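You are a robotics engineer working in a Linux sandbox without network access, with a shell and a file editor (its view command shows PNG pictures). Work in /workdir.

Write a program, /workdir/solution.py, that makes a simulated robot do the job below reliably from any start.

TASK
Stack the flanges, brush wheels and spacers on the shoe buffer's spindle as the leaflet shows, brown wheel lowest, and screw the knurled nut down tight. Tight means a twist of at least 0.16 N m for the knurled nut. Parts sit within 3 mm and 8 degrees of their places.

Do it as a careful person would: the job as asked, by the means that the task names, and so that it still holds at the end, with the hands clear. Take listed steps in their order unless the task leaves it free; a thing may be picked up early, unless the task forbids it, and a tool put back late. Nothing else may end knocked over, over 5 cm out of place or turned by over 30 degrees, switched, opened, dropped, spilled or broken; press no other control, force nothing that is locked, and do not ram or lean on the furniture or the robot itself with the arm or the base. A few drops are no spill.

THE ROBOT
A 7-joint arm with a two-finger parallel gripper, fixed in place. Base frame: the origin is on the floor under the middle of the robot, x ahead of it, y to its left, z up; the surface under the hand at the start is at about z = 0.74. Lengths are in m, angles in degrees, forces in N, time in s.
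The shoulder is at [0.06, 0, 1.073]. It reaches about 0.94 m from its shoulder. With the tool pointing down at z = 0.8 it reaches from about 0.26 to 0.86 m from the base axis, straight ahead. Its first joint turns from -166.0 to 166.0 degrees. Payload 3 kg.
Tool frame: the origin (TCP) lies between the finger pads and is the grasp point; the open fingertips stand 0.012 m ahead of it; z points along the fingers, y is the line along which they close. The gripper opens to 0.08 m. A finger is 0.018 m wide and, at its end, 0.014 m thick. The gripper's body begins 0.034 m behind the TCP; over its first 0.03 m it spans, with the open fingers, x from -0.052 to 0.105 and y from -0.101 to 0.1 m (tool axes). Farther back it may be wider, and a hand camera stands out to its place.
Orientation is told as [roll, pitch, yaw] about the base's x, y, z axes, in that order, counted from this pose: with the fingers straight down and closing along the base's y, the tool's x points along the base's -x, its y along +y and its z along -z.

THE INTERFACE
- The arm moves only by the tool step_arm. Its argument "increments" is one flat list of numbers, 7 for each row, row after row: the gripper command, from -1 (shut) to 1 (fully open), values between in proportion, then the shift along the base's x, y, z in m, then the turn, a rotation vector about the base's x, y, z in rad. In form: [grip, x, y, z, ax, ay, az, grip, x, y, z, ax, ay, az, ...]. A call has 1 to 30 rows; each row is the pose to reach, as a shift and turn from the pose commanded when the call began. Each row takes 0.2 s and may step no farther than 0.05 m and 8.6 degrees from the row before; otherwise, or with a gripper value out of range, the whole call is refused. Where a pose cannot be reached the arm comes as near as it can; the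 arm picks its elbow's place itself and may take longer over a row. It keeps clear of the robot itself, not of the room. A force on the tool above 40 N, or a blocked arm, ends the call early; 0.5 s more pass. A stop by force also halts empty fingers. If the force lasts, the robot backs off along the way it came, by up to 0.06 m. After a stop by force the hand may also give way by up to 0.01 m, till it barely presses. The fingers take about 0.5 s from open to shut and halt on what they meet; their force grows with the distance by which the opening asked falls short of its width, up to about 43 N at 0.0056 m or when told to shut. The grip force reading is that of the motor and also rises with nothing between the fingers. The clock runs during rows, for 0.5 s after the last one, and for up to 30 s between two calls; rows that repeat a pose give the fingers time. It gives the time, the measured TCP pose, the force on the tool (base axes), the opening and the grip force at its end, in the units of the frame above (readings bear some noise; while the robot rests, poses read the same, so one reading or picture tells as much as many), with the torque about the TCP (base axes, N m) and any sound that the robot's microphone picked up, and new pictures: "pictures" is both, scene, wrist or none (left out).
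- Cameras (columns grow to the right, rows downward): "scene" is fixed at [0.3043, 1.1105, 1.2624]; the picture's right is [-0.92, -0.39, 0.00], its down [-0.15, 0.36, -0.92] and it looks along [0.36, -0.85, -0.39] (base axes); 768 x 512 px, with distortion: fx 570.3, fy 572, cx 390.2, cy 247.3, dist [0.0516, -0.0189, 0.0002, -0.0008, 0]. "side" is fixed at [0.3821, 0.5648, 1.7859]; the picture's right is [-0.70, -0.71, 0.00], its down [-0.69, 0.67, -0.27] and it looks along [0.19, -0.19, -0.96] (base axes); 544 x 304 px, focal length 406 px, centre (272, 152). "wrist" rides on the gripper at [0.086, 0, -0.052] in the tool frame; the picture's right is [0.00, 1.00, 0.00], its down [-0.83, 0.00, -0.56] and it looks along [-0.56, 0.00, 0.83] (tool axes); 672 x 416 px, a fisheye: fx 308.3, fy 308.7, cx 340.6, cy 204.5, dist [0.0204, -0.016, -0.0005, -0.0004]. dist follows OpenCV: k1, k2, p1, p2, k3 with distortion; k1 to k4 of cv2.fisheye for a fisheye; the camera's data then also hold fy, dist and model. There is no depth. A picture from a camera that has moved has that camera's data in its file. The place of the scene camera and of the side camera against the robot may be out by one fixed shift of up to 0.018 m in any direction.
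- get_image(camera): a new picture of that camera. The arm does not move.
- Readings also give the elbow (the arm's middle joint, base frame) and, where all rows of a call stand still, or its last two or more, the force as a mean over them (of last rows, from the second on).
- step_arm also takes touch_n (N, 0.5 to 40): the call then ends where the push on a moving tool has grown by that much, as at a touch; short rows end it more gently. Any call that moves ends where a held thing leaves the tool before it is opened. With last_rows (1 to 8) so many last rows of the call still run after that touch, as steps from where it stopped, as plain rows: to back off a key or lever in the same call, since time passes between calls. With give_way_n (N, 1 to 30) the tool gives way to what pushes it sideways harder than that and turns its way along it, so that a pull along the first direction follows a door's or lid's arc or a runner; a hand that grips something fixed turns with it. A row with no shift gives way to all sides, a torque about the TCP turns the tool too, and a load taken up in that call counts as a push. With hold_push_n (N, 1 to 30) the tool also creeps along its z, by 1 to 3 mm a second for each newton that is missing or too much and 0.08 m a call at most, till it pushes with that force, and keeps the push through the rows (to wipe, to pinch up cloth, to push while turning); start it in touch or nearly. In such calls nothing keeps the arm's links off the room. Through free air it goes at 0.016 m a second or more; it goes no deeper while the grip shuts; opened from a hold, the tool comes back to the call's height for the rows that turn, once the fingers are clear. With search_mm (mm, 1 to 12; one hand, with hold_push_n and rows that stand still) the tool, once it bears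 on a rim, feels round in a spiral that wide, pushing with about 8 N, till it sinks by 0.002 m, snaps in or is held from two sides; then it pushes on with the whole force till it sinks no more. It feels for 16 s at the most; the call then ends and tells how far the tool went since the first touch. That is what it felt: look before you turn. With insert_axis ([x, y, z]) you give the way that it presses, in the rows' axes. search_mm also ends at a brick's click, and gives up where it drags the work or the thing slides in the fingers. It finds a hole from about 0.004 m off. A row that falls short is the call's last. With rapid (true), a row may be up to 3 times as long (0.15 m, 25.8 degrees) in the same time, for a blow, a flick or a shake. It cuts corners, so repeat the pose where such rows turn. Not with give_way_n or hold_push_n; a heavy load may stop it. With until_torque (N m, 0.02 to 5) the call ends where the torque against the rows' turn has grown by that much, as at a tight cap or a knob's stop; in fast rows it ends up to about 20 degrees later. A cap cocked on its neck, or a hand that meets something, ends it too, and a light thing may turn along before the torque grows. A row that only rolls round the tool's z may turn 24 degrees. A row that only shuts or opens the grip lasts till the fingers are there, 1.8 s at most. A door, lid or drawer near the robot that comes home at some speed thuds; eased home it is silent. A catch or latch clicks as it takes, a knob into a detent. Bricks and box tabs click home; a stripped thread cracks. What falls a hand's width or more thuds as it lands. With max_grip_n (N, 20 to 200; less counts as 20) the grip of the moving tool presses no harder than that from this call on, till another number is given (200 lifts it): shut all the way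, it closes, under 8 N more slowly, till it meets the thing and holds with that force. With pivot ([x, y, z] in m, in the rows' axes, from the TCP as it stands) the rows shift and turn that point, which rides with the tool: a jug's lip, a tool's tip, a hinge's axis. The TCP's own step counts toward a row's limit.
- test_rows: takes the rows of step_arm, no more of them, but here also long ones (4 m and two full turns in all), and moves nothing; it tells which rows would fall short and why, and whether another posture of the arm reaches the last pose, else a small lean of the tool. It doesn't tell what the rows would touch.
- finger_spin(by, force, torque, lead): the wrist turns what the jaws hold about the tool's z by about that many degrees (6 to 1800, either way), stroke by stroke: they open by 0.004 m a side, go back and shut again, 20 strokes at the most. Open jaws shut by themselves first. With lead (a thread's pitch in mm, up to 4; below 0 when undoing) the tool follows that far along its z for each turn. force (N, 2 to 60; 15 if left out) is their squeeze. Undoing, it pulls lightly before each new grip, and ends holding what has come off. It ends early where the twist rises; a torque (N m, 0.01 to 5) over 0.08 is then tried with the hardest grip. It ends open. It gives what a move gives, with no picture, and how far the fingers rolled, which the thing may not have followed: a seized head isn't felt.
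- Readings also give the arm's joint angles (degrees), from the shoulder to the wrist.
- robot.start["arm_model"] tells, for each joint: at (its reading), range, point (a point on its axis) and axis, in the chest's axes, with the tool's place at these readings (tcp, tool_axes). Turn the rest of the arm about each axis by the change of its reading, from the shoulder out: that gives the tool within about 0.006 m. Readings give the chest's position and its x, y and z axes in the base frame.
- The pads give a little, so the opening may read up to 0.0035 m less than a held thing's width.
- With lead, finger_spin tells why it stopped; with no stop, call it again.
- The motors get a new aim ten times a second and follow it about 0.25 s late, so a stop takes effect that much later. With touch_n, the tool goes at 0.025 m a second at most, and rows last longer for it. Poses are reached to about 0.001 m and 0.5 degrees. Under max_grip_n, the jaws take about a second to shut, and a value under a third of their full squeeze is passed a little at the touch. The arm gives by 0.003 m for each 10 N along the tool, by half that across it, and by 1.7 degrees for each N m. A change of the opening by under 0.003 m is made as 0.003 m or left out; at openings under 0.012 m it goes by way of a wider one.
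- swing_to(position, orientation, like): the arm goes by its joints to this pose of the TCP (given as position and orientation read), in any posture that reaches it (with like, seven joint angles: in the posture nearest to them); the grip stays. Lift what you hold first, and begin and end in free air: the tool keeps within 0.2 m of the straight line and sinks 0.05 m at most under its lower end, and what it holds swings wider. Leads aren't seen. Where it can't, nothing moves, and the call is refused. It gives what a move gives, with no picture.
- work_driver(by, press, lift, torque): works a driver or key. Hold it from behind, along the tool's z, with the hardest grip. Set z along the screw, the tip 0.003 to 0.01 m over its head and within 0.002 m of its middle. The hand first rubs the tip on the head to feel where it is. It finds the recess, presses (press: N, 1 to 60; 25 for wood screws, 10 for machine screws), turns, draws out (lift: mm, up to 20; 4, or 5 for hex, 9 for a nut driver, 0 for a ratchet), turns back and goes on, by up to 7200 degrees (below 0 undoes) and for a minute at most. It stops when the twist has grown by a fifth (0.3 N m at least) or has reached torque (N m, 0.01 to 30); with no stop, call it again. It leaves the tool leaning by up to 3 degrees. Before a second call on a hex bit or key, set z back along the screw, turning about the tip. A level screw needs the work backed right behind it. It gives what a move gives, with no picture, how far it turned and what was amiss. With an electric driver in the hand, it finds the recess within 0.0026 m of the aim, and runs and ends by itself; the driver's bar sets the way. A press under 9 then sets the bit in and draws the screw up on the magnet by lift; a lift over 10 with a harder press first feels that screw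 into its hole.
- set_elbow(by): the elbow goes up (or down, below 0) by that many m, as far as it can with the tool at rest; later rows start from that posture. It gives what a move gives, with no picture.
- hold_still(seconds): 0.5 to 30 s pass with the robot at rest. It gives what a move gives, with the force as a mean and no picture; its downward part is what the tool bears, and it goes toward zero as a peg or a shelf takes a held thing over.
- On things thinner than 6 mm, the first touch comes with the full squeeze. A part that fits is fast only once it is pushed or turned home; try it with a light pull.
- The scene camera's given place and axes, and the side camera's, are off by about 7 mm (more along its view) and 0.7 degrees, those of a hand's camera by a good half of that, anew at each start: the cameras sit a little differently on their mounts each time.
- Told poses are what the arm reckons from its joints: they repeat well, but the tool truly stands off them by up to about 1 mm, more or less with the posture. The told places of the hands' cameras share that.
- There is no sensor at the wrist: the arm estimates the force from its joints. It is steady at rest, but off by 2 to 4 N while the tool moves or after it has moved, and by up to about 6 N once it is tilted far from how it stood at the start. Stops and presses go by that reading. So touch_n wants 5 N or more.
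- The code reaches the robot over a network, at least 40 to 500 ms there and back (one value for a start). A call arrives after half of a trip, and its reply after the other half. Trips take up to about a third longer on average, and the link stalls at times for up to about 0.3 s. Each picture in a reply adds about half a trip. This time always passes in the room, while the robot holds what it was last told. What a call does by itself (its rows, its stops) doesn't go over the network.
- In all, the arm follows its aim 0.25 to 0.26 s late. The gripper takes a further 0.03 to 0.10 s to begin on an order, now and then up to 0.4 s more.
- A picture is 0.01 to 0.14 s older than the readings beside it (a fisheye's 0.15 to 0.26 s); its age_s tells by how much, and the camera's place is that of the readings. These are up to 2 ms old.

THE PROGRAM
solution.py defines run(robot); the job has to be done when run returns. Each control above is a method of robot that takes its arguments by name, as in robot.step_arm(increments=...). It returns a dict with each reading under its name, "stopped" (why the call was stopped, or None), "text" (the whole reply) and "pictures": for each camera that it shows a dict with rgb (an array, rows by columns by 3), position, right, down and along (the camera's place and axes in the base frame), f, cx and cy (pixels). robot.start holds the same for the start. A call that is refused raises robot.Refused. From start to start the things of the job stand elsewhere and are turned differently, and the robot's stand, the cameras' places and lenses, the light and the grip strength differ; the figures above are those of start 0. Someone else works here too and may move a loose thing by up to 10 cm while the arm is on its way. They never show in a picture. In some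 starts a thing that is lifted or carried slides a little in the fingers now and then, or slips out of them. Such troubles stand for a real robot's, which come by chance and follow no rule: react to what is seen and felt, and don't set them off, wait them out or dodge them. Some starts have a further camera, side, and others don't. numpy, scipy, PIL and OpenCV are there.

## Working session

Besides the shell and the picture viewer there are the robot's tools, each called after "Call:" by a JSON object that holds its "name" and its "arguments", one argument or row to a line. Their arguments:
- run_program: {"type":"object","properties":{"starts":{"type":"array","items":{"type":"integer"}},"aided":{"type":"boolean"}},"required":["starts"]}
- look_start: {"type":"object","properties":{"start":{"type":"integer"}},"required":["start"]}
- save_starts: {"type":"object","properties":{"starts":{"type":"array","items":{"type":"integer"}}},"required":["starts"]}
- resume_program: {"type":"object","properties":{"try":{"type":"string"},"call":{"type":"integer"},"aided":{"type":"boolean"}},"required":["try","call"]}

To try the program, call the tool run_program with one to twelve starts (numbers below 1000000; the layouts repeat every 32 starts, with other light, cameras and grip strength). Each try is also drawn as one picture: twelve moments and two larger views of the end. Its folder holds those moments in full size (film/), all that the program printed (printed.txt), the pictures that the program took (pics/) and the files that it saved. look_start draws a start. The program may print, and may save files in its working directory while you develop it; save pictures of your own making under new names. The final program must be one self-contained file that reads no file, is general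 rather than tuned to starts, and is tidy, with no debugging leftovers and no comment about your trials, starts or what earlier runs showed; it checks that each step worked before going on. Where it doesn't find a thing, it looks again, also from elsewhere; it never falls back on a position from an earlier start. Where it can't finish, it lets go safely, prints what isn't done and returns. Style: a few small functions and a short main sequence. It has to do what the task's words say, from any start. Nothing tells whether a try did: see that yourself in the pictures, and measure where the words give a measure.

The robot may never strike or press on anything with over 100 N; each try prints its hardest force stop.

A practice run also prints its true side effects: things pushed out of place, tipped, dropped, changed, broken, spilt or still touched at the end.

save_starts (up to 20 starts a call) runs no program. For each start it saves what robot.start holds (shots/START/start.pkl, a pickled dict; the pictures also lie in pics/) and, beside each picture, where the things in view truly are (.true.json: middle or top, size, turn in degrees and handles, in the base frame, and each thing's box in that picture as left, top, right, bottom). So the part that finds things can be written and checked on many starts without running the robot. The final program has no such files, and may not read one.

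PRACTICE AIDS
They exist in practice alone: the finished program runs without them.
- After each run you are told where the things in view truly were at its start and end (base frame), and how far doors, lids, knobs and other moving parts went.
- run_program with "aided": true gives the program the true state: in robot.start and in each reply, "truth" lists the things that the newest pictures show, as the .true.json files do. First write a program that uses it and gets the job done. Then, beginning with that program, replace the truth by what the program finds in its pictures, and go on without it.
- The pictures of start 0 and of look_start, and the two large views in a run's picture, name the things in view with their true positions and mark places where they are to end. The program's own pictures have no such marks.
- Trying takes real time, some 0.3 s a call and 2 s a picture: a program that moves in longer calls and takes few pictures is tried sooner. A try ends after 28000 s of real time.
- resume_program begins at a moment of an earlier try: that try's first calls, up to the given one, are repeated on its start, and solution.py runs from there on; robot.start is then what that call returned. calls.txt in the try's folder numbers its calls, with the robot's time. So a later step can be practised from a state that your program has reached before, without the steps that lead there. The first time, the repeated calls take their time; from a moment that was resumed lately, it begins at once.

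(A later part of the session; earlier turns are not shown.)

```bash
cd /workdir && cat src/c_parts.py src/d_plan.py
```

```text
def ring_map(shot, kind, centre, half, step):
    """For a level grid of places: how fully (up to 1) the edges of a part's top face show round each."""
    border = int(kind.rim / step) + 5
    points = grid(centre, half + border * step, step)
    rgb = shot.colours(points) @ (4 * np.eye(3) - 1)   # colour counts four times as much as brightness
    dx, dy = (np.nan_to_num(cv2.Sobel(rgb, -1, i, 1 - i)) / 8 for i in (1, 0))
    pixel = np.linalg.norm(points - shot.place, axis=-1) / shot.picture["f"]
    strength = (dx * dx + dy * dy).sum(-1) + (FAINT * step / pixel) ** 2
    x, y, _ = np.moveaxis(grid(np.zeros(3), border * step, step), -1, 0)
    r, angle = np.hypot(x, y), np.arctan2(y, x)
    rings = sum(np.exp(-((r - radius) / (step + 0.0003)) ** 2) for radius in (kind.rim, kind.bore))
    rings /= rings.sum()
    score = (cv2.filter2D((dx * dx - dy * dy).sum(-1) / strength, -1, rings * np.cos(2 * angle))
             + cv2.filter2D(2 * (dx * dy).sum(-1) / strength, -1, rings * np.sin(2 * angle)))
    return points[border:-border, border:-border], score[border:-border, border:-border]


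def fit_face(shot, kind, centre, half):
    """The best place for the middle of a part's top face near centre, and how well it fits."""
    points, score = ring_map(shot, kind, centre, half, 0.00025)
    return points.reshape(-1, 3)[score.argmax()], score.max()


def bore_heading(shot, centre):
    """The heading of a corner of a wheel's six-sided bore."""
    points = grid(centre, 0.011, 0.00025)
    grey = cv2.GaussianBlur(shot.colours(points).mean(-1), (0, 0), 1.5)
    slope = np.nan_to_num(cv2.Sobel(grey, -1, 1, 0) + 1j * cv2.Sobel(grey, -1, 0, 1))
    spoke = (points - centre) @ [1, 1j, 0]
    edge = (np.abs(np.abs(spoke) - 0.0078) < 0.002) & (np.abs(np.angle(slope * spoke.conj())) < 0.7)
    return np.degrees(np.angle((np.abs(slope) * np.exp(6j * np.angle(slope)))[edge].sum())) / 6 + 30


def band_tone(shots, centre, inner, outer):
    angles = np.linspace(0, 2 * np.pi, 36, endpoint=False)
    band = np.linspace(inner, outer, 3)[:, None, None] * np.c_[np.cos(angles), np.sin(angles), 0 * angles]
    seen = np.array([tones(shot.colours(centre + band)) - table_tone(shot) for shot in shots])
    return np.nanmedian(seen.reshape(-1, 3), 0)


def has_colours(shots, kind, centre):
    def off(tone, wanted):
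        return np.linalg.norm((tone - wanted) / (1.0, 0.22, 0.36))

    if off(band_tone(shots, centre, kind.bore + 0.002, kind.rim - 0.0015), kind.face) > 1:
        return False
    bristles = band_tone(shots, centre, kind.rim + 0.003, kind.rim + 0.007)
    return kind not in WHEELS or kind == min(WHEELS, key=lambda wheel: off(bristles, wheel.bristles))


def in_view(shot, points, bench):
    """Which points lie well inside the picture, clear of the fingers, the spindle and the leaflet."""
    u, v = np.moveaxis(shot.pixels(points), -1, 0)
    ray = shot.place - points
    clear = (np.abs(u - 336) < 305) & (v > 15) & (v < 285) & (unit(ray)[..., 2] > 0.5)
    for rise in np.arange(0, 0.2, 0.02):
        clear &= bench.fixed_distance(points + ray * rise / ray[..., 2:]) > 0.008
    return clear


def places_of(kind, shots, bench):
    """Where the shots agree on the top face of such a part: (score, middle of its foot)."""
    total = count = 0
    for shot in shots:
        points, score = ring_map(shot, kind, at(bench.plate, TABLE + kind.height), 0.52, 0.00125)
        seen = cv2.resize(in_view(shot, points[::4, ::4], bench).astype(float), score.shape)
        total, count = total + seen * score, count + seen
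    score = total / (count + 0.4)
    peaks = (score == cv2.dilate(score, np.ones((15, 15)))) & (score > 0.35)
    for value, point in zip(score[peaks], points[peaks]):
        views = [shot for shot in shots if in_view(shot, point, bench)]
        if views and has_colours(views, kind, point):
            yield value, at(point, TABLE)


def find_parts(shots, bench):
    """The parts that are still to be fitted, as (kind, middle of its foot)."""
    wanted, found = list(bench.todo), []
    candidates = [(score, kind, foot) for kind in set(wanted) for score, foot in places_of(kind, shots, bench)]
    for _, kind, foot in sorted(candidates, key=lambda c: -c[0]):
        if kind in wanted and all(np.linalg.norm(foot - other) > kind.rim + k.rim - 0.004 for k, other in found):
            wanted.remove(kind)
            found.append((kind, foot))
    LOGPARTS(found, candidates)  #DBG
    return found

# ---------------------------------------------------------------- planning

def block(x, y, z, step):
    spans = [np.linspace(a, b, int(np.ceil((b - a) / step)) + 1) for a, b in (x, y, z)]
    return np.stack(np.meshgrid(*spans), -1).reshape(-1, 3)


ROOMY = 0.015      # clearance that needs no further search
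LOW_VIEW = 7       # tilt beyond which the camera is too low to see the top of a held part
HAND = np.vstack([block((-0.023, 0.023), (-0.103, 0.103), (-0.145, -PALM), 0.012),
                  block((-0.053, -0.028), (-0.019, 0.019), (-0.083, -0.039), 0.01),
                  block((0.03, 0.072), (-0.008, 0.008), (-0.098, -0.068), 0.01),
                  block((0.072, 0.11), (-0.016, 0.016), (-0.085, -0.044), 0.01)])
FINGER = np.vstack([block((-0.009, 0.009), (0, 0.015), (-0.008, FINGERTIP), 0.006),
                    block((-0.011, 0.011), (0.008, 0.027), (-PALM, -0.014), 0.007)])


class Links:
    """The arm's kinematics, from the model in the start's readings."""

    def __init__(self, start):
        model = start["arm_model"]
        chest, axes = np.array(start["chest position"]), np.array(start["chest axes"])
        self.start, self.limits = np.radians(model["at"]), np.radians(model["range"])
        self.points = chest + np.array(model["point"]) @ axes
        self.axes = unit(np.array(model["axis"]) @ axes)
        self.tool = read_pose(start)

    def bearing(self, place):
        x, y = place[:2] - self.points[0, :2]
        return np.degrees(np.arctan2(y, x))

    def forward(self, q):
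        turn, shift, points, axes = np.eye(3), np.zeros(3), [], []
        for point, axis, angle in zip(self.points, self.axes, q - self.start):
            points.append(turn @ point + shift)
            axes.append(turn @ axis)
            joint = cv2.Rodrigues(axis * angle)[0]
            turn, shift = turn @ joint, turn @ (point - joint @ point) + shift
        return np.array(points), np.array(axes), turn @ self.tool[0] + shift, turn @ self.tool[1]

    def solve(self, place, yaw, tilt, swing=0.0):
        """Joint angles for a tool pose with the third joint at swing, or None if out of easy reach."""
        bearing, goal = self.bearing(place), tool_axes(yaw, tilt)
        q = np.radians([bearing - swing / 2, 40, swing, 100, -swing / 2, 50, bearing - yaw])
        free = [0, 1, 3, 4, 5, 6]
        for _ in range(20):
            points, axes, tcp, turn = self.forward(q)
            miss = np.r_[place - tcp, 0.3 * cv2.Rodrigues(goal @ turn.T)[0].ravel()]
            if np.linalg.norm(miss) < 4e-4:
                inside = np.minimum(q - self.limits[:, 0], self.limits[:, 1] - q).min() > 0.05
                return q if inside and q[3] > np.radians(34) else None
            jacobian = np.c_[np.cross(axes, tcp - points), 0.3 * axes][free].T
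            step = jacobian.T @ np.linalg.solve(jacobian @ jacobian.T + 2e-5 * np.eye(6), miss)
            q[free] += step * min(1.0, 0.5 / np.abs(step).max())
        return None

    def balls(self, q):
        """Middles and radii of balls that enclose the forearm and the wrist."""
        p, a, _, _ = self.forward(q)
        s = np.linspace(0, 1, 8)[:, None]
        chains = [(p[4] - a[4] * (0.22 + 0.16 * s), 0.062),
                  (p[4] + a[5] * (0.085 - 0.04 * s) - a[4] * 0.22 * s, 0.05),
                  (p[4] + a[5] * 0.08 * s, 0.056),
                  (p[4] + (p[6] - a[6] * 0.107 - p[4]) * s, 0.052),
                  (p[6] - a[6] * (0.01 + 0.14 * s), 0.046)]
        return np.vstack([c for c, _ in chains]), np.repeat([r for _, r in chains], len(s))


def post_distance(points, xy, radius, height):
    side = np.linalg.norm(points[..., :2] - xy[:2], axis=-1) - radius
    over = points[..., 2] - TABLE - height
    return np.hypot(np.maximum(side, 0), np.maximum(over, 0)) + np.minimum(np.maximum(side, over), 0)


class Bench:
    """What is known of the things on the table, and of the hand camera's mount."""

    def __init__(self, mount, plate):
        self.mount, self.plate, self.leaflet = mount, plate, None
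        self.loose, self.known, self.todo, self.seat = [], [], list(STACK) + [NUT], COLLAR

    def fixed_distance(self, points):
        """To the spindle with its plate and stack, and to the wedge under the leaflet."""
        local = (points - at(self.plate, TABLE + PLATE_TOP)) @ about_z(self.plate[2])
        local[..., :2] = np.abs(local[..., :2]) - np.divide(PLATE, 2)
        gaps = [np.linalg.norm(np.maximum(local, 0), axis=-1), post_distance(points, self.plate, 0.008, TIP),
                post_distance(points, self.plate, 0.03 if self.seat > 0.05 else 0.022, self.seat)]
        if self.leaflet is not None:
            foot, heading, half_width = self.leaflet
            back, side, up = np.moveaxis((points - foot) @ about_z(heading), -1, 0)
            gaps.append(np.max([0.42 * up - 0.91 * back, np.abs(side) - half_width, up - 0.27], axis=0))
        return np.min(gaps, axis=0)

    def distance(self, points, but=None):
        """To everything except the loose part whose foot is but."""
        others = [post_distance(points, foot, kind.radius, kind.height) for kind, foot in self.loose if foot is not but]
        return np.min([self.fixed_distance(points)] + others, axis=0)

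    def when_full(self):
        full = copy(self)
        full.seat = HEX_TOP
        return full


Grasp = namedtuple("Grasp", "yaw tilt swing")
# offset: from the TCP to the part's foot, in the tool's axes; corner: of its bore, counted from the tool's yaw
Hold = namedtuple("Hold", "kind foot grasp offset corner")


def opening_for(kind):
    return 2 * kind.radius + 0.014


def grasp_place(kind, foot, grasp):
    """The TCP's place for gripping a part, with the fingertips just clear of the table."""
    lean = np.radians(abs(grasp.tilt))
    corner = FINGERTIP * np.cos(lean) + 0.009 * np.sin(lean)
    pad = np.array([np.clip(grasp.tilt / 5000, -0.004, 0.004), 0, 0.008])
    return at(foot - tool_axes(grasp.yaw, grasp.tilt) @ pad, foot[2] + kind.grip - FINGERTIP + corner)


def clearance(links, bench, kind, foot, grasp, least=0.0):
    """The smallest gap round the robot on its way down to a grasp; the hand and fingers may come closer."""
    lowest, axes, gap = grasp_place(kind, foot, grasp), tool_axes(grasp.yaw, grasp.tilt), 1.0
    finger = FINGER + [0, opening_for(kind) / 2, 0]
    for share in (0, 1, 0.1, 0.2, 0.35, 0.5, 0.75):
        place = at(lowest, lowest[2] + share * (TABLE + TRAVEL - lowest[2]))
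        hand, fingers = HAND @ axes.T + place, np.vstack([finger, finger * [1, -1, 1]]) @ axes.T + place
        gap = min(gap, 3 * bench.distance(fingers, foot).min(), 2 * (hand[:, 2].min() - TABLE),
                  1.5 * bench.distance(hand, foot).min())
        q = links.solve(place, *grasp) if gap > least else None
        if q is None:
            return 0.0
        middles, radii = links.balls(q)
        gap = min(gap, (bench.distance(middles, foot) - radii).min())
    return gap


def plan_grasp(links, bench, kind, foot):
    """The plainest grasp with room to spare, else the roomiest; and its clearance."""
    def effort(option):
        turn, tilt, swing = option
        return abs(turn - 30) / 40 + abs(tilt) + 45 * (tilt > LOW_VIEW) + abs(swing) / 2

    best = (None, 0.002)
    for turn, tilt, swing in sorted(product(range(-150, 231, 10), range(-42, 37, 6), (0, -30, 30, -60, 60)), key=effort):
        grasp = Grasp(links.bearing(foot) + turn, tilt, swing)
        best = max(best, (grasp, clearance(links, bench, kind, foot, grasp, best[1])), key=lambda b: b[1])
        if best[1] > ROOMY:
            break
    return best


def plan_rest(links, bench, hold):
    """Where and how to set a held part down so that it is easy to take: between places known to be table."""
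    best, full = (0.0, hold.foot, hold.grasp), bench.when_full()
    for (a, b), share, turn in product(combinations(bench.known, 2), (0, 0.33, 0.67, 1), (30, 100, 170, -40)):
        foot = a + share * (b - a)
        grasp = Grasp(links.bearing(foot) + turn, hold.grasp.tilt, 0)
        gap = min(0.04, full.distance(foot + UP * 0.008) - hold.kind.radius - 0.015)
        for way in (grasp, grasp._replace(tilt=0)):
            if gap > best[0]:
                gap = min(gap, clearance(links, full, hold.kind, foot, way, best[0]))
        best = max(best, (gap, foot, grasp), key=lambda b: b[0])
    return best[1:]


def plan_yaw(links, bench, hold):
    """A yaw at which the held part can go down the spindle, a wheel's bore in line with the shaft."""
    turn, bearing = hold.grasp.yaw - links.bearing(hold.foot), links.bearing(bench.plate)
    for yaw in bearing + np.array(sorted(range(-90, 181, 10), key=lambda t: abs(t - turn))):
        if hold.kind in WHEELS:
            yaw += wrap(bench.plate[2] - hold.corner - yaw, 60)
        place = at(bench.plate, 0) - tool_axes(yaw, hold.grasp.tilt) @ hold.offset
        postures = [links.solve(at(place, TABLE + h), yaw, hold.grasp.tilt) for h in (TRAVEL, TIP - PALM)]
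        if all(q is not None and q[3] > np.radians(45) for q in postures):
            return yaw
    return None
```

```bash
cd /workdir && cat src/e_arm.py src/f_job.py; cat dev/dbg.py dev/an1.py dev/lg.sh dev/lib.py
```

```text
# ---------------------------------------------------------------- moving

class Arm:
    """Moves to poses given as place, yaw and tilt, and notices when a held part is gone."""

    def __init__(self, robot):
        self.robot, self.links = robot, Links(robot.start)
        self.opening, self.hold = 0.08, None
        self.note(robot.start)

    def note(self, reply):
        self.reply, self.width = reply, reply["gripper_width"]
        self.place, self.axes = read_pose(reply)
        self.yaw = np.degrees(np.arctan2(-self.axes[0, 1], self.axes[1, 1]))
        self.tilt = np.degrees(np.arcsin(np.clip(-self.axes[2, 0], -1, 1)))
        DBG(self)  #DBG
        if self.hold and self.width < 2 * self.hold.kind.radius - 0.007:
            name, self.hold = self.hold.kind.name, None
            raise Trouble(f"the {name} slipped out of the fingers")
        return not reply["stopped"]

    def rows(self, rows, **options):
        grip = self.opening / 0.04 - 1
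        return self.note(self.robot.step_arm(increments=[float(v) for r in rows for v in (grip, *r)], **options))

    def go(self, place, yaw, tilt, stride=0.02, **options):
        """Go straight to a pose; False if the move was stopped or fell short."""
        begin = np.r_[self.place, self.yaw, self.tilt]
        way = np.r_[place - self.place, wrap(yaw - self.yaw), tilt - self.tilt]
        count = min(29, int(max(np.linalg.norm(way[:3]) / stride, np.hypot(*way[3:]) / 5)) + 1)
        rows = [np.r_[p[:3] - self.place, Rotation.from_matrix(tool_axes(*p[3:]) @ self.axes.T).as_rotvec()]
                for p in np.linspace(begin, begin + way, count + 1)[1:]]
        return self.rows(rows + rows[-1:], **options) and np.linalg.norm(self.place - place) < 0.004

    def to_height(self, height, **options):
        return self.go(at(self.place, TABLE + height), self.yaw, self.tilt, **options)

    def rise(self):
        if self.place[2] < TABLE + TRAVEL - 0.01:
            self.to_height(TRAVEL)

    def travel(self, place, yaw, tilt=0.0, swing=0.0):
        """Rise, then swing to a pose high over the table, in the posture that the plans reckon with."""
        self.rise()
        q = self.links.solve(place, yaw, tilt, swing)
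        if q is None or self.place[2] < TABLE + TRAVEL - 0.04:
            return False
        angles = Rotation.from_matrix(tool_axes(yaw, tilt) @ TOOL_DOWN).as_euler("xyz", degrees=True)
        LOG('   want', np.round(place, 4), round(yaw), tilt, np.degrees(q).round())  #DBG
        try:
            reply = self.robot.swing_to(position=place.tolist(), orientation=angles.tolist(), like=np.degrees(q).tolist())
        except self.robot.Refused as why:
            SAY('REFUSED', why)  #DBG
            return False
        return self.note(reply)

    def jaws(self, opening):
        self.opening, self.hold = opening, None
        self.rows([[0] * 6] * 3)

    def foot(self):
        """Where the held part's foot is."""
        return self.place + self.axes @ self.hold.offset

    def picture(self):
        reply = self.robot.get_image(camera="wrist")
        DBGPIC(self, reply)  #DBG
        return reply["pictures"]["wrist"]

# ---------------------------------------------------------------- looking

def away_from(arm, plate):
    """The heading of the plate's short side that points away from the robot."""
    return arm.links.bearing(plate) + wrap(plate[2] - arm.links.bearing(plate), 180)


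def front_view(arm, plate, side):
    base, away = at(arm.links.points[0], TABLE + 0.33), away_from(arm, plate)
    out = at(plate, base[2]) + about_z(away) @ [-0.15, side, 0] - base
    arm.travel(base + unit(out) * np.clip(np.linalg.norm(out), 0.4, 0.72), away)
    return arm.picture()


def look_round(arm, plate, shift=0.0, close=False):
    """Pictures from three places in front of the spindle and four ways round over it, and from close by."""
    pictures, near = [front_view(arm, plate, side + shift / 400) for side in (0.2, 0.0, -0.2)], []
    for turn in (-65, 15, 95, 175):
        if arm.travel(at(plate, TABLE + TRAVEL), arm.links.bearing(plate) + turn + shift):
            pictures.append(arm.picture())
            if close and arm.to_height(TIP - 0.01, touch_n=10):
                near.append(arm.picture())
    return pictures, near


def take_stock(arm, bench, pictures):
    shots = [Shot(picture, bench.mount) for picture in pictures]
    bench.leaflet = find_leaflet(shots[1], bench.plate, away_from(arm, bench.plate)) or bench.leaflet
    LOG('leaflet', bench.leaflet)  #DBG
    bench.loose = find_parts(shots, bench)
    bench.known = bench.known or [foot for _, foot in bench.loose]


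def survey(arm):
    """Find the spindle, calibrate the hand camera on its plate, and find the leaflet and the parts."""
    guesses = [find_plate(Shot(picture)) for picture in arm.robot.start["pictures"].values()]
    guesses += [at(about_z(bearing)[:, 0] * 0.66, bearing) for bearing in (0, 45, -45, 90, -90)]
    for guess in guesses:
        plate = None if guess is None else find_plate(Shot(front_view(arm, guess, 0.0)))
        if plate is None:
            continue
        pictures, near = look_round(arm, plate, close=True)
        fit = calibrate(pictures + near, plate)
        if fit:
            bench = Bench(*fit)
            _LOG['bench'] = bench  #DBG
            take_stock(arm, bench, pictures)
            return bench
    raise Trouble("the spindle was not found")


def see_face(arm, bench, kind, foot):
    """Look closely at a part expected with its foot there: the foot's middle and the bore's heading."""
    shot = Shot(arm.picture(), bench.mount)
    top, score = fit_face(shot, kind, foot + UP * kind.height, 0.008)
    LOG('   face', top.round(4), (top - foot).round(4), round(score, 2), has_colours([shot], kind, top), TRUE(kind, top))  #DBG
    need(score > PLAIN, f"the {kind.name} is not where it was")
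    return top - UP * kind.height, bore_heading(shot, top)


def see_height(arm, bench, kind, foot, lowest, highest):
    """How far over its expected place a part is, within a range; None if it is not seen there."""
    shot = Shot(arm.picture(), bench.mount)
    shifts = np.arange(lowest, highest, 0.001)
    scores = [fit_face(shot, kind, foot + UP * (kind.height + shift), 0.0005)[1] for shift in shifts]
    LOG('   height', kind.name, foot.round(4), 'dz %.0f score %.2f' % (1000 * shifts[np.argmax(scores)], max(scores)), TRUE(kind, foot))  #DBG
    return shifts[np.argmax(scores)] if max(scores) > PLAIN else None


def is_seated(arm, bench, kind):
    shift = see_height(arm, bench, kind, at(bench.plate, TABLE + bench.seat), -0.012, 0.012)
    return shift is not None and abs(shift) < (0.0025 if kind == NUT else 0.0045)


# ---------------------------------------------------------------- handling

def pick(arm, bench, kind, foot):
    grasp, gap = plan_grasp(arm.links, bench, kind, foot)
    need(grasp, f"there is no room to grip the {kind.name}")
    LOG('** pick', kind.name, foot.round(3), np.round(grasp), round(gap, 3))  #DBG
    bench.loose = [part for part in bench.loose if part[1] is not foot]
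    arm.jaws(opening_for(kind))
    place = grasp_place(kind, foot, grasp)
    need(arm.travel(at(place, TABLE + TRAVEL), *grasp), f"the arm did not get over the {kind.name}")
    need(arm.go(place + UP * 0.07, grasp.yaw, grasp.tilt, touch_n=10), "the arm met something")
    foot, corner = see_face(arm, bench, kind, foot)
    for lift in (0.055, 0.0):
        place = grasp_place(kind, foot, grasp) + UP * lift
        need(arm.go(place, grasp.yaw, grasp.tilt, touch_n=10), "the fingers met something")
    if grasp.tilt < LOW_VIEW:
        need(np.linalg.norm(see_face(arm, bench, kind, foot)[0] - foot) < 0.004, f"the {kind.name} has moved")
    arm.jaws(0.0)
    need(abs(arm.width - 2 * kind.radius) < 0.004, f"the {kind.name} is not in the fingers")
    if grasp.tilt < LOW_VIEW:
        foot, corner = see_face(arm, bench, kind, foot)
    LOG('   held', ((foot - arm.place) @ arm.axes * 1000).round(1))  #DBG
    arm.hold = Hold(kind, foot, grasp, (foot - arm.place) @ arm.axes * [1, 0, 1], corner - arm.yaw)


def set_aside(arm, bench):
    """Put the held part down where it is easy to take."""
    kind, (foot, grasp) = arm.hold.kind, plan_rest(arm.links, bench, arm.hold)
    LOG('** aside', kind.name, foot.round(3), np.round(grasp))  #DBG
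    place = foot - tool_axes(grasp.yaw, grasp.tilt) @ arm.hold.offset
    need(arm.travel(at(place, TABLE + TRAVEL), *grasp), f"the {kind.name} could not be put down")
    if arm.go(place + UP * 0.02, grasp.yaw, grasp.tilt, touch_n=10):
        arm.go(place - UP * 0.002, grasp.yaw, grasp.tilt, stride=0.002, touch_n=6)
    bench.loose.append((kind, at(arm.foot(), TABLE)))
    arm.jaws(opening_for(kind))
    arm.rise()


def lower_onto(arm, bench, height, **options):
    """Carry the held part over the spindle and feel it down till its foot is at a height; False if it is askew."""
    hold, yaw = arm.hold, plan_yaw(arm.links, bench, arm.hold)
    if yaw is None:
        return False

    def place(h):
        return at(bench.plate, TABLE + h) - tool_axes(yaw, hold.grasp.tilt) @ arm.hold.offset

    if not (arm.travel(at(place(0), TABLE + TRAVEL), yaw, hold.grasp.tilt)
            and arm.go(place(TIP + 0.022), yaw, hold.grasp.tilt)):
        return False
    slide = see_height(arm, bench, hold.kind, arm.foot(), -0.014, 0.003)
    if slide is None:
        SAY('ASKEW', hold.kind.name, 'pic', _LOG['n'] - 1)  #DBG
        return False
    if slide < -0.0025: SAY('SLID', hold.kind.name, 'pic', _LOG['n'] - 1, round(slide, 3), hold.grasp.tilt)  #DBG
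    arm.hold = hold._replace(offset=hold.offset + UP * slide @ arm.axes)
    arm.go(place(TIP + 0.006), yaw, hold.grasp.tilt, touch_n=10)
    lowest = max(place(height)[2], TABLE + TIP - PALM + 0.005)
    if not arm.go(at(place(0), lowest), yaw, hold.grasp.tilt, **options):
        SAY('TOUCH', hold.kind.name, 'call', _LOG['calls'], (arm.foot() - at(bench.plate, TABLE)).round(4))  #DBG
        arm.picture()  #DBG
        LOG('   ', TRUE(hold.kind, arm.foot()))  #DBG
    return True


def thread_on(arm, bench):
    """Take the held part as far down the spindle as the palm allows, and let it slide to its seat."""
    if not lower_onto(arm, bench, bench.seat + 0.001, stride=0.003, touch_n=10):
        return False
    if arm.foot()[2] > TABLE + HEX_TOP + 0.006:
        return False
    arm.jaws(0.08)
    return True


def feel_twist(arm, limit):
    """Grip the nut and turn it by degrees; the twist that it stood, read at rest."""
    arm.jaws(0.0)
    slack, twist = arm.reply["ft_torque"][2], 0.0
    for _ in range(12):
        arm.rows([[0, 0, 0, 0, 0, -np.radians(1.0)]] * 3)
        twist = arm.reply["ft_torque"][2] - slack
        if twist > limit:
            break
    arm.jaws(opening_for(NUT))
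    return twist


def screw_on(arm, bench):
    """Feel the nut onto the stud and spin it down till it is tight."""
    if not lower_onto(arm, bench, TIP - 0.012, stride=0.001, touch_n=6):
        return False
    if arm.foot()[2] > TABLE + TIP - 0.005:
        arm.rows([[0] * 6] * 10, hold_push_n=8, search_mm=4)
    LOG('   nut foot', arm.foot().round(4))  #DBG
    if arm.foot()[2] > TABLE + TIP - 0.004:
        return False
    for _ in range(6):
        arm.jaws(opening_for(NUT))
        arm.go(at(bench.plate, TABLE + bench.seat + NUT.grip + 0.002), arm.yaw, 0)
        if not arm.note(arm.robot.finger_spin(by=1800, lead=PITCH, torque=2 * TIGHT)):
            twist = feel_twist(arm, 2 * TIGHT)
            if twist > 2 * TIGHT:
                print(f"The nut stands a twist of {twist:.2f} N m")
                return True
    raise Trouble("the nut does not get tight")


# ---------------------------------------------------------------- the job

def clear_the_way(arm, bench):
    """Move parts that the growing stack would put out of reach."""
    for kind, foot in list(bench.loose):
        if plan_grasp(arm.links, bench.when_full(), kind, foot)[1] < 0.8 * ROOMY:
            pick(arm, bench, kind, foot)
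            set_aside(arm, bench)


def fit_next(arm, bench):
    """One try at the next part; it ends on its seat, or on the table for a better grip."""
    kind = bench.todo[0]
    feet = [foot for k, foot in bench.loose if k == kind]
    need(feet, f"the {kind.name} is not to be seen")
    pick(arm, bench, kind, min(feet, key=lambda foot: np.linalg.norm(foot[:2] - bench.plate[:2])))
    tilt = arm.hold.grasp.tilt
    if tilt == 0 and screw_on(arm, bench) if kind == NUT else tilt < LOW_VIEW and thread_on(arm, bench):
        arm.to_height(TIP + 0.035)
        need(is_seated(arm, bench, kind), f"the {kind.name} is not on its seat")
        bench.seat += bench.todo.pop(0).height
    else:
        set_aside(arm, bench)


def recover(arm, bench, troubles):
    """Empty the hand and see where things are now; a lost part may have found its seat by itself."""
    if arm.hold:
        set_aside(arm, bench)
    arm.jaws(0.08 if arm.place[2] > TABLE + 0.1 else max(arm.opening, min(0.08, arm.width + 0.014)))
    arm.rise()
    arm.jaws(0.08)
    take_stock(arm, bench, look_round(arm, bench.plate, shift=(0, -25, 20)[troubles % 3])[0])
    kind = bench.todo[0]
    SAY('  ', [(t['centre'], t['tilt']) for t in _LOG['truth'] if t['name'] == kind.name])  #DBG
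    if kind != NUT and [k for k, _ in bench.loose].count(kind) < bench.todo.count(kind):
        arm.to_height(TIP + 0.035)
        if is_seated(arm, bench, kind):
            bench.seat += bench.todo.pop(0).height


def run(robot):
    arm = Arm(robot)
    bench = survey(arm)
    troubles = 0
    for _ in range(30):
        try:
            if bench.seat == COLLAR:
                clear_the_way(arm, bench)
            fit_next(arm, bench)
        except Trouble as trouble:
            SAY(trouble, 'call', _LOG['calls'], 'pic', _LOG['n'], 'at', arm.place.round(3))
            troubles += 1
            recover(arm, bench, troubles)
        if not bench.todo or troubles > 8:
            break
    arm.rise()
    print("Not fitted:", [k.name for k in bench.todo])

import pickle, sys, time
_LOG = dict(n=0, truth={}, arm=None)
_F = open('log.txt', 'w')
def LOG(*a):
    print(*a, file=_F, flush=True)
def SAY(*a):
    LOG('**', *a); print(*a)
def _names(depth):
    f = sys._getframe(depth); names = []
    while f and f.f_code.co_name != 'run':
        if f.f_code.co_name not in ('note', 'rows', '<module>', '__init__'): names.append(f.f_code.co_name)
        f = f.f_back
    return names
def DBG(a):
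    r = a.reply; _LOG['arm'] = a
    if r.get('truth'): _LOG['truth'] = r['truth']
    extra = [l for l in r['text'].split('\n') if l.split(':')[0] not in ('clock','position','orientation','ft_force','ft_torque','gripper_width','grasp_force','joint angles','elbow','chest position','chest axes','mean force',"joints allow a turn about the tool's z of")]
    LOG('  #%d %.0f %s p=%s y=%.1f t=%.1f F=%s Tz=%s w=%.4f g=%.0f q=%s %s' % (_LOG.get('calls', 0), r['clock'], '<'.join(_names(2)[:3]), r['position'], a.yaw, a.tilt, r['ft_force'], r['ft_torque'][2], a.width, r['grasp_force'], [round(v) for v in r['joint angles']], ' | '.join(extra)[:400]))
    _LOG['calls'] = _LOG.get('calls', 0) + 1
def DBGPIC(a, r):
    p = r['pictures']['wrist']
    if r.get('truth'): _LOG['truth'] = r['truth']
    d = dict(p); d['rgb'] = cv2.imencode('.png', np.ascontiguousarray(p['rgb']))[1].tobytes()
    n = _LOG['n']; _LOG['n'] += 1; b = _LOG.get('bench')
    pickle.dump(dict(picture=d, reply={k: v for k, v in a.reply.items() if k != 'pictures'}, truth=r.get('truth'), where=_names(2), tag=_LOG.get('tag'),
        bench=None if b is None else dict(plate=b.plate, mount=b.mount, leaflet=b.leaflet, seat=b.seat, loose=[(k.name, f) for k, f in b.loose])), open('v%03d.pkl' % n, 'wb'))
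    LOG('  #%d PIC' % _LOG.get('calls', 0), n, _names(2)[:3])
    _LOG['calls'] = _LOG.get('calls', 0) + 1
def TRUE(kind, p):
    c = [t for t in _LOG['truth'] if t['name'] == kind.name]
    if not c: return None
    t = min(c, key=lambda t: np.linalg.norm(np.array(t['centre'])[:2] - p[:2]))
    return 'true c=%s z=%s yaw=%s tilt=%s' % (t['centre'], t['foot_top_z'], t['yaw'], t['tilt'])
def LOGPARTS(found, cand):
    for k, f in found:
        LOG('   part', k.name, f.round(4), '%.2f' % max(v for v, kk, ff in cand if ff is f), TRUE(k, f))
    LOG('   rest', ['%s %.2f' % (k.name[:6], v) for v, k, f in sorted(cand, key=lambda c: -c[0]) if not any(f is ff for _, ff in found)][:4])
import sys,re,numpy as np,glob
for f in sorted(glob.glob('/workdir/runs/%s*/log.txt'%sys.argv[1])):
    cur=None
    for l in open(f):
        a=re.findall(r'\[([^\]]*)\]',l)
        if l.startswith('calib'): pass
        if l.startswith('** pick'): cur=[f.split('/')[-2][4:],l[8:14],a[1]]; big=False
        elif l.startswith('   face') and len(a)>=4:
            p=np.array(a[0].split(),float); c=np.array(a[2].split(','),float); e=(p[:2]-c[:2])*1000
            cur.append('%s %s'%(e.round(1),l.split(']')[2].split()[0])); big|=np.abs(e).max()>2
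        elif l.startswith('   scan') and len(a)>=4:
            g=np.array(a[0].split(),float); c=np.array(a[2].split(','),float); e=(g[:2]-c[:2])*1000
            cur.append('| %s'%e.round(1)); big|=np.abs(e).max()>2
            if big: print(*cur)
#!/bin/bash
# lg.sh run from to
awk -v a=$2 -v b=$3 '/^  #[0-9]+ /{n=substr($1,2)+0} n>=a&&n<=b' /workdir/runs/$1/log.txt | sed 's/<thread_on//; s/<fit_next//; s/the force on the tool changed by as much as was asked.*/TOUCH/; s/; the commanded pose.*//' | cut -c1-${4:-210}
import pickle, glob, sys, os, json
os.environ['OMP_NUM_THREADS']='1'
import numpy as np, cv2
def loadv(f):
    d=pickle.load(open(f,'rb')); p=d['picture']
    p['rgb']=cv2.imdecode(np.frombuffer(p['rgb'],np.uint8),cv2.IMREAD_UNCHANGED); return d
def loadrun(r): return [loadv(f) for f in sorted(glob.glob(r+'/v*.pkl'))]
def src(*names):
    return '\n'.join(open('/workdir/src/'+n).read() for n in names)
def sheet(ims,cols,out,labels=None):
    ims=[np.ascontiguousarray(np.nan_to_num(i).clip(0,255).astype(np.uint8)) for i in ims]
    ims=[cv2.cvtColor(i,cv2.COLOR_GRAY2RGB) if i.ndim==2 else i for i in ims]
    h=max(i.shape[0] for i in ims); w=max(i.shape[1] for i in ims)
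    ims=[cv2.copyMakeBorder(i,0,h-i.shape[0]+2,0,w-i.shape[1]+2,0) for i in ims]
    if labels:
        for i,l in zip(ims,labels): cv2.putText(i,str(l),(3,12),0,0.4,(255,255,0),1)
    while len(ims)%cols: ims.append(ims[0]*0)
    cv2.imwrite(out,np.vstack([np.hstack(ims[r:r+cols]) for r in range(0,len(ims),cols)])[:,:,::-1])
def truth(s):
    out=[]
    for f in glob.glob(f'/workdir/shots/{s%32}/pics/000_*.true.json'):
        for t in json.load(open(f))['things']:
            if t['name']!='leaflet' and not any(u['centre']==t['centre'] for u in out): out.append(t)
    return out
```

Call:
{"name": "run_program", "arguments": {
  "starts": [1,5,7,8,9,11,15,21],
  "aided": true
}}

```text
start 1: the program ran to its end; ended at 760 s after 265 calls; force stops 0; side effects: none; picture: runs/010_start1/film.png
truly, at the start (base frame, m): brass flange middle [0.376, 0.715, 0.744], turned -58.0 degrees; brown brush wheel middle [0.452, 0.336, 0.758], turned 150.0 degrees; spacer middle [0.623, 0.489, 0.745], turned -113.0 degrees; black brush wheel middle [0.351, 0.839, 0.758], turned -79.0 degrees; spacer middle [0.346, 0.563, 0.745], turned -156.0 degrees; cream wool wheel middle [0.772, 0.446, 0.758], turned -149.0 degrees; brass flange middle [0.672, 0.314, 0.744], turned 154.0 degrees; knurled nut middle [0.33, 0.457, 0.749], turned 166.0 degrees
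truly, at the end (base frame, m): brass flange middle [0.474, 0.503, 0.77], turned -73.0 degrees; brown brush wheel middle [0.474, 0.502, 0.792], turned 131.0 degrees; spacer middle [0.473, 0.502, 0.861], turned -104.0 degrees; black brush wheel middle [0.474, 0.502, 0.838], turned -105.0 degrees; spacer middle [0.474, 0.502, 0.815], turned -166.0 degrees; cream wool wheel middle [0.474, 0.502, 0.884], turned -105.0 degrees; brass flange middle [0.474, 0.502, 0.906], turned 177.0 degrees; knurled nut middle [0.474, 0.502, 0.92], turned 157.0 degrees; leaflet middle [0.682, 0.779, 0.873], turned -54.0 degrees
the brown brush wheel slipped out of the fingers call 58 pic 20 at [0.452 0.335 0.893]
   [([0.478, 0.329, 0.758], 0)]
the black brush wheel slipped out of the fingers call 123 pic 40 at [0.351 0.838 0.866]
   [([0.353, 0.842, 0.758], 0)]
the black brush wheel is not on its seat call 158 pic 52 at [0.472 0.5   0.961]
   [([0.474, 0.502, 0.838], 0)]
TOUCH knurled nut call 250 [ 0.0003 -0.0002  0.1783]
The nut stands a twist of 0.53 N m
Not fitted: []

start 5: the program crashed; ended at 96 s after 40 calls; force stops 0; side effects: spindle soft is still touched; picture: runs/010_start5/film.png
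truly, at the start (base frame, m): brass flange middle [0.403, 0.451, 0.744], turned -106.0 degrees; brown brush wheel middle [0.597, 0.332, 0.758], turned -45.0 degrees; spacer middle [0.401, 0.568, 0.745], turned 73.0 degrees; black brush wheel middle [0.672, 0.542, 0.758], turned -13.0 degrees; spacer middle [0.496, 0.342, 0.745], turned 68.0 degrees; cream wool wheel middle [0.521, 0.689, 0.758], turned -117.0 degrees; brass flange middle [0.487, 0.431, 0.744], turned 142.0 degrees; knurled nut middle [0.429, 0.734, 0.749], turned -94.0 degrees
truly, at the end (base frame, m): brass flange middle [0.403, 0.451, 0.744], turned -106.0 degrees; brown brush wheel middle [0.597, 0.332, 0.758], turned -45.0 degrees; spacer middle [0.401, 0.568, 0.745], turned 73.0 degrees; black brush wheel middle [0.672, 0.542, 1.005], turned -13.0 degrees; spacer middle [0.496, 0.342, 0.745], turned 68.0 degrees; cream wool wheel middle [0.521, 0.689, 0.758], turned -117.0 degrees; brass flange middle [0.487, 0.431, 0.744], turned 142.0 degrees; knurled nut middle [0.429, 0.734, 0.749], turned -94.0 degrees; leaflet middle [0.696, 0.792, 0.873], turned -50.0 degrees
REFUSED it found no way there; nothing moved
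the black brush wheel could not be put down call 39 pic 15 at [0.671 0.542 1.02 ]
REFUSED it found no way there; nothing moved
Traceback (most recent call last):
  File "solution.py", line 818, in run
    clear_the_way(arm, bench)
    ~~~~~~~~~~~~~^^^^^^^^^^^^
  File "solution.py", line 777, in clear_the_way
    set_aside(arm, bench)
    ~~~~~~~~~^^^^^^^^^^^^
  File "solution.py", line 692, in set_aside
    need(arm.travel(at(place, TABLE + TRAVEL), *grasp), f"the {kind.name} could not be put down")
    ~~~~^^^^^^^^^^^^^^^^^^^^^^^^^^^^^^^^^^^^^^^^^^^^^^^^^^^^^^^^^^^^^^^^^^^^^^^^^^^^^^^^^^^^^^^^^
  File "solution.py", line 43, in need
    raise Trouble(otherwise)
<run_path>.Trouble: the black brush wheel could not be put down

During handling of the above exception, another exception occurred:

Traceback (most recent call last):
  File "solution.py", line 823, in run
    recover(arm, bench, troubles)
    ~~~~~~~^^^^^^^^^^^^^^^^^^^^^^
  File "solution.py", line 798, in recover
    set_aside(arm, bench)
    ~~~~~~~~~^^^^^^^^^^^^
  File "solution.py", line 692, in set_aside
    need(arm.travel(at(place, TABLE + TRAVEL), *grasp), f"the {kind.name} could not be put down")
    ~~~~^^^^^^^^^^^^^^^^^^^^^^^^^^^^^^^^^^^^^^^^^^^^^^^^^^^^^^^^^^^^^^^^^^^^^^^^^^^^^^^^^^^^^^^^^
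  File "solution.py", line 43, in need
    raise Trouble(otherwise)
<run_path>.Trouble: the black brush wheel could not be put down

start 7: the program ran to its end; ended at 736 s after 342 calls; force stops 0; side effects: none; picture: runs/010_start7/film.png
truly, at the start (base frame, m): brass flange middle [0.481, 0.358, 0.744], turned -173.0 degrees; brown brush wheel middle [0.855, 0.26, 0.758], turned 148.0 degrees; spacer middle [0.667, 0.369, 0.745], turned -129.0 degrees; black brush wheel middle [0.391, 0.675, 0.758], turned -177.0 degrees; spacer middle [0.408, 0.579, 0.745], turned -61.0 degrees; cream wool wheel middle [0.498, 0.622, 0.758], turned -100.0 degrees; brass flange middle [0.632, 0.285, 0.744], turned -180.0 degrees; knurled nut middle [0.702, 0.533, 0.749], turned 171.0 degrees
truly, at the end (base frame, m): brass flange middle [0.579, 0.467, 0.77], turned -171.0 degrees; brown brush wheel middle [0.58, 0.466, 0.792], turned 135.0 degrees; spacer middle [0.58, 0.466, 0.815], turned -131.0 degrees; black brush wheel middle [0.58, 0.467, 0.838], turned 134.0 degrees; spacer middle [0.58, 0.467, 0.861], turned -80.0 degrees; cream wool wheel middle [0.58, 0.467, 0.884], turned -104.0 degrees; brass flange middle [0.58, 0.467, 0.906], turned -165.0 degrees; knurled nut middle [0.65, 0.336, 0.757], turned 58.0 degrees; leaflet middle [0.765, 0.72, 0.873], turned -48.0 degrees
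the knurled nut slipped out of the fingers call 39 pic 15 at [0.702 0.53  0.973]
   [([0.481, 0.358, 0.744], 0), ([0.632, 0.285, 0.744], 0)]
the knurled nut slipped out of the fingers call 66 pic 25 at [0.7   0.53  0.986]
   [([0.481, 0.358, 0.744], 0), ([0.632, 0.285, 0.744], 0)]
the brown brush wheel is not where it was call 106 pic 38 at [0.855 0.26  0.844]
   [([0.908, 0.23, 0.758], 0)]
the knurled nut is not to be seen call 236 pic 75 at [0.579 0.466 0.961]
   [([0.65, 0.336, 0.757], 90)]
the knurled nut is not where it was call 257 pic 83 at [0.653 0.335 0.829]
   [([0.65, 0.336, 0.757], 90)]
the knurled nut is not to be seen call 274 pic 90 at [0.58  0.466 1.02 ]
   [([0.65, 0.336, 0.757], 90)]
the knurled nut is not to be seen call 290 pic 97 at [0.579 0.467 1.02 ]
   [([0.65, 0.336, 0.757], 90)]
the knurled nut is not where it was call 310 pic 105 at [0.652 0.336 0.83 ]
   [([0.65, 0.336, 0.757], 90)]
the knurled nut is not to be seen call 327 pic 112 at [0.58  0.466 1.02 ]
   [([0.65, 0.336, 0.757], 90)]
Not fitted: ['knurled nut']

start 8: the program ran to its end; ended at 739 s after 323 calls; force stops 0; side effects: none; picture: runs/010_start8/film.png
truly, at the start (base frame, m): brass flange middle [0.527, 0.641, 0.744], turned -46.0 degrees; brown brush wheel middle [0.552, 0.299, 0.758], turned 51.0 degrees; spacer middle [0.344, 0.468, 0.745], turned -177.0 degrees; black brush wheel middle [0.408, 0.721, 0.758], turned -61.0 degrees; spacer middle [0.417, 0.407, 0.745], turned -84.0 degrees; cream wool wheel middle [0.594, 0.563, 0.758], turned 32.0 degrees; brass flange middle [0.461, 0.205, 0.744], turned -63.0 degrees; knurled nut middle [0.488, 0.584, 0.749], turned 21.0 degrees
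truly, at the end (base frame, m): brass flange middle [0.509, 0.467, 0.77], turned -32.0 degrees; brown brush wheel middle [0.509, 0.467, 0.792], turned 73.0 degrees; spacer middle [0.461, 0.498, 0.75], turned 172.0 degrees; black brush wheel middle [0.509, 0.467, 0.838], turned -106.0 degrees; spacer middle [0.509, 0.467, 0.815], turned -86.0 degrees; cream wool wheel middle [0.509, 0.467, 0.874], turned 15.0 degrees; brass flange middle [0.461, 0.205, 0.744], turned -63.0 degrees; knurled nut middle [0.488, 0.584, 0.749], turned 21.0 degrees; leaflet middle [0.661, 0.775, 0.873], turned -46.0 degrees
the brass flange slipped out of the fingers call 39 pic 15 at [0.526 0.641 0.819]
   [([0.527, 0.642, 0.744], 0), ([0.461, 0.205, 0.744], 0)]
the brass flange slipped out of the fingers call 66 pic 25 at [0.526 0.641 0.865]
   [([0.533, 0.644, 0.744], 0), ([0.461, 0.205, 0.744], 0)]
the brass flange slipped out of the fingers call 93 pic 35 at [0.532 0.643 0.824]
   [([0.532, 0.644, 0.744], 0), ([0.461, 0.205, 0.744], 0)]
the spacer slipped out of the fingers call 197 pic 65 at [0.459 0.469 1.021]
   [([0.461, 0.498, 0.75], 26), ([0.509, 0.467, 0.815], 0)]
there is no room to grip the spacer call 213 pic 72 at [0.508 0.465 1.02 ]
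   [([0.461, 0.498, 0.75], 26), ([0.509, 0.467, 0.815], 0)]
there is no room to grip the spacer call 229 pic 79 at [0.509 0.466 1.02 ]
   [([0.461, 0.498, 0.75], 26), ([0.509, 0.467, 0.815], 0)]
the cream wool wheel is not on its seat call 266 pic 92 at [0.509 0.466 0.961]
   [([0.509, 0.467, 0.874], 0)]
the cream wool wheel is not to be seen call 285 pic 100 at [0.509 0.466 0.961]
   [([0.509, 0.467, 0.874], 0)]
the cream wool wheel is not to be seen call 304 pic 108 at [0.509 0.466 0.961]
   [([0.509, 0.467, 0.874], 0)]
Not fitted: ['cream wool wheel', 'brass flange', 'knurled nut']

start 9: the program ran to its end; ended at 561 s after 192 calls; force stops 0; side effects: none; picture: runs/010_start9/film.png
truly, at the start (base frame, m): brass flange middle [0.42, 0.345, 0.744], turned 60.0 degrees; brown brush wheel middle [0.609, 0.158, 0.758], turned 6.0 degrees; spacer middle [0.32, 0.46, 0.745], turned -149.0 degrees; black brush wheel middle [0.513, 0.512, 0.758], turned 23.0 degrees; spacer middle [0.633, 0.445, 0.745], turned 124.0 degrees; cream wool wheel middle [0.652, 0.248, 0.758], turned 127.0 degrees; brass flange middle [0.548, 0.277, 0.744], turned -102.0 degrees; knurled nut middle [0.414, 0.619, 0.749], turned 124.0 degrees
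truly, at the end (base frame, m): brass flange middle [0.509, 0.396, 0.77], turned 63.0 degrees; brown brush wheel middle [0.509, 0.396, 0.792], turned 21.0 degrees; spacer middle [0.509, 0.396, 0.861], turned -172.0 degrees; black brush wheel middle [0.509, 0.396, 0.838], turned 14.0 degrees; spacer middle [0.509, 0.396, 0.815], turned 126.0 degrees; cream wool wheel middle [0.509, 0.396, 0.884], turned 135.0 degrees; brass flange middle [0.509, 0.396, 0.906], turned -91.0 degrees; knurled nut middle [0.509, 0.396, 0.92], turned 103.0 degrees; leaflet middle [0.689, 0.681, 0.873], turned -37.0 degrees
TOUCH knurled nut call 177 [0.0003 0.0003 0.1783]
The nut stands a twist of 0.60 N m
Not fitted: []

start 11: the program ran to its end; ended at 564 s after 192 calls; force stops 0; side effects: none; picture: runs/010_start11/film.png
truly, at the start (base frame, m): brass flange middle [0.705, -0.392, 0.744], turned 23.0 degrees; brown brush wheel middle [0.393, -0.715, 0.758], turned -98.0 degrees; spacer middle [0.261, -0.531, 0.745], turned -62.0 degrees; black brush wheel middle [0.45, -0.394, 0.758], turned 151.0 degrees; spacer middle [0.472, -0.621, 0.745], turned -88.0 degrees; cream wool wheel middle [0.278, -0.821, 0.758], turned 70.0 degrees; brass flange middle [0.278, -0.671, 0.744], turned -76.0 degrees; knurled nut middle [0.361, -0.492, 0.749], turned -98.0 degrees
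truly, at the end (base frame, m): brass flange middle [0.396, -0.58, 0.906], turned -6.0 degrees; brown brush wheel middle [0.396, -0.58, 0.792], turned -74.0 degrees; spacer middle [0.396, -0.58, 0.861], turned -53.0 degrees; black brush wheel middle [0.396, -0.58, 0.838], turned 165.0 degrees; spacer middle [0.396, -0.58, 0.815], turned -87.0 degrees; cream wool wheel middle [0.396, -0.58, 0.884], turned 105.0 degrees; brass flange middle [0.396, -0.58, 0.77], turned -59.0 degrees; knurled nut middle [0.396, -0.58, 0.92], turned -99.0 degrees; leaflet middle [0.667, -0.815, 0.873], turned -133.0 degrees
TOUCH knurled nut call 177 [-0.      0.0004  0.1783]
The nut stands a twist of 0.58 N m
Not fitted: []

start 15: the program ran to its end; ended at 667 s after 235 calls; force stops 0; side effects: none; picture: runs/010_start15/film.png
truly, at the start (base frame, m): brass flange middle [0.655, 0.529, 0.744], turned -132.0 degrees; brown brush wheel middle [0.658, 0.241, 0.758], turned -81.0 degrees; spacer middle [0.427, 0.331, 0.745], turned -116.0 degrees; black brush wheel middle [0.337, 0.532, 0.758], turned -115.0 degrees; spacer middle [0.511, 0.333, 0.745], turned 44.0 degrees; cream wool wheel middle [0.719, 0.395, 0.758], turned -160.0 degrees; brass flange middle [0.771, 0.2, 0.744], turned -168.0 degrees; knurled nut middle [0.449, 0.414, 0.749], turned -154.0 degrees
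truly, at the end (base frame, m): brass flange middle [0.509, 0.467, 0.77], turned -118.0 degrees; brown brush wheel middle [0.509, 0.467, 0.792], turned -45.0 degrees; spacer middle [0.509, 0.466, 0.861], turned -112.0 degrees; black brush wheel middle [0.509, 0.467, 0.838], turned -107.0 degrees; spacer middle [0.51, 0.467, 0.815], turned 52.0 degrees; cream wool wheel middle [0.509, 0.466, 0.884], turned -166.0 degrees; brass flange middle [0.509, 0.467, 0.906], turned -49.0 degrees; knurled nut middle [0.509, 0.467, 0.92], turned 16.0 degrees; leaflet middle [0.809, 0.63, 0.873], turned -48.0 degrees
the brass flange slipped out of the fingers call 154 pic 45 at [0.66  0.36  1.025]
   [([0.509, 0.467, 0.77], 0), ([0.63, 0.386, 0.744], 180)]
TOUCH knurled nut call 219 [1.000e-04 3.000e-04 1.783e-01]
The nut stands a twist of 0.77 N m
Not fitted: []

start 21: the program ran to its end; ended at 634 s after 230 calls; force stops 0; side effects: none; picture: runs/010_start21/film.png
truly, at the start (base frame, m): brass flange middle [0.719, 0.218, 0.744], turned 87.0 degrees; brown brush wheel middle [0.437, -0.031, 0.758], turned 79.0 degrees; spacer middle [0.698, -0.063, 0.745], turned -15.0 degrees; black brush wheel middle [0.718, 0.406, 0.758], turned 74.0 degrees; spacer middle [0.521, 0.391, 0.745], turned -122.0 degrees; cream wool wheel middle [0.42, 0.191, 0.758], turned -69.0 degrees; brass flange middle [0.597, 0.049, 0.744], turned 56.0 degrees; knurled nut middle [0.593, 0.243, 0.749], turned 92.0 degrees
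truly, at the end (base frame, m): brass flange middle [0.59, 0.17, 0.77], turned 77.0 degrees; brown brush wheel middle [0.59, 0.17, 0.792], turned 90.0 degrees; spacer middle [0.591, 0.17, 0.861], turned 10.0 degrees; black brush wheel middle [0.59, 0.17, 0.838], turned 90.0 degrees; spacer middle [0.59, 0.17, 0.815], turned -143.0 degrees; cream wool wheel middle [0.59, 0.17, 0.884], turned -90.0 degrees; brass flange middle [0.59, 0.17, 0.906], turned 71.0 degrees; knurled nut middle [0.59, 0.17, 0.92], turned -124.0 degrees; leaflet middle [0.927, 0.164, 0.873], turned -85.0 degrees
the brass flange is not where it was call 36 pic 14 at [0.597 0.05  0.754]
   [([0.719, 0.218, 0.744], 0), ([0.683, 0.036, 0.744], 0)]
TOUCH knurled nut call 214 [ 1.000e-04 -3.000e-04  1.788e-01]
The nut stands a twist of 0.35 N m
Not fitted: []
```

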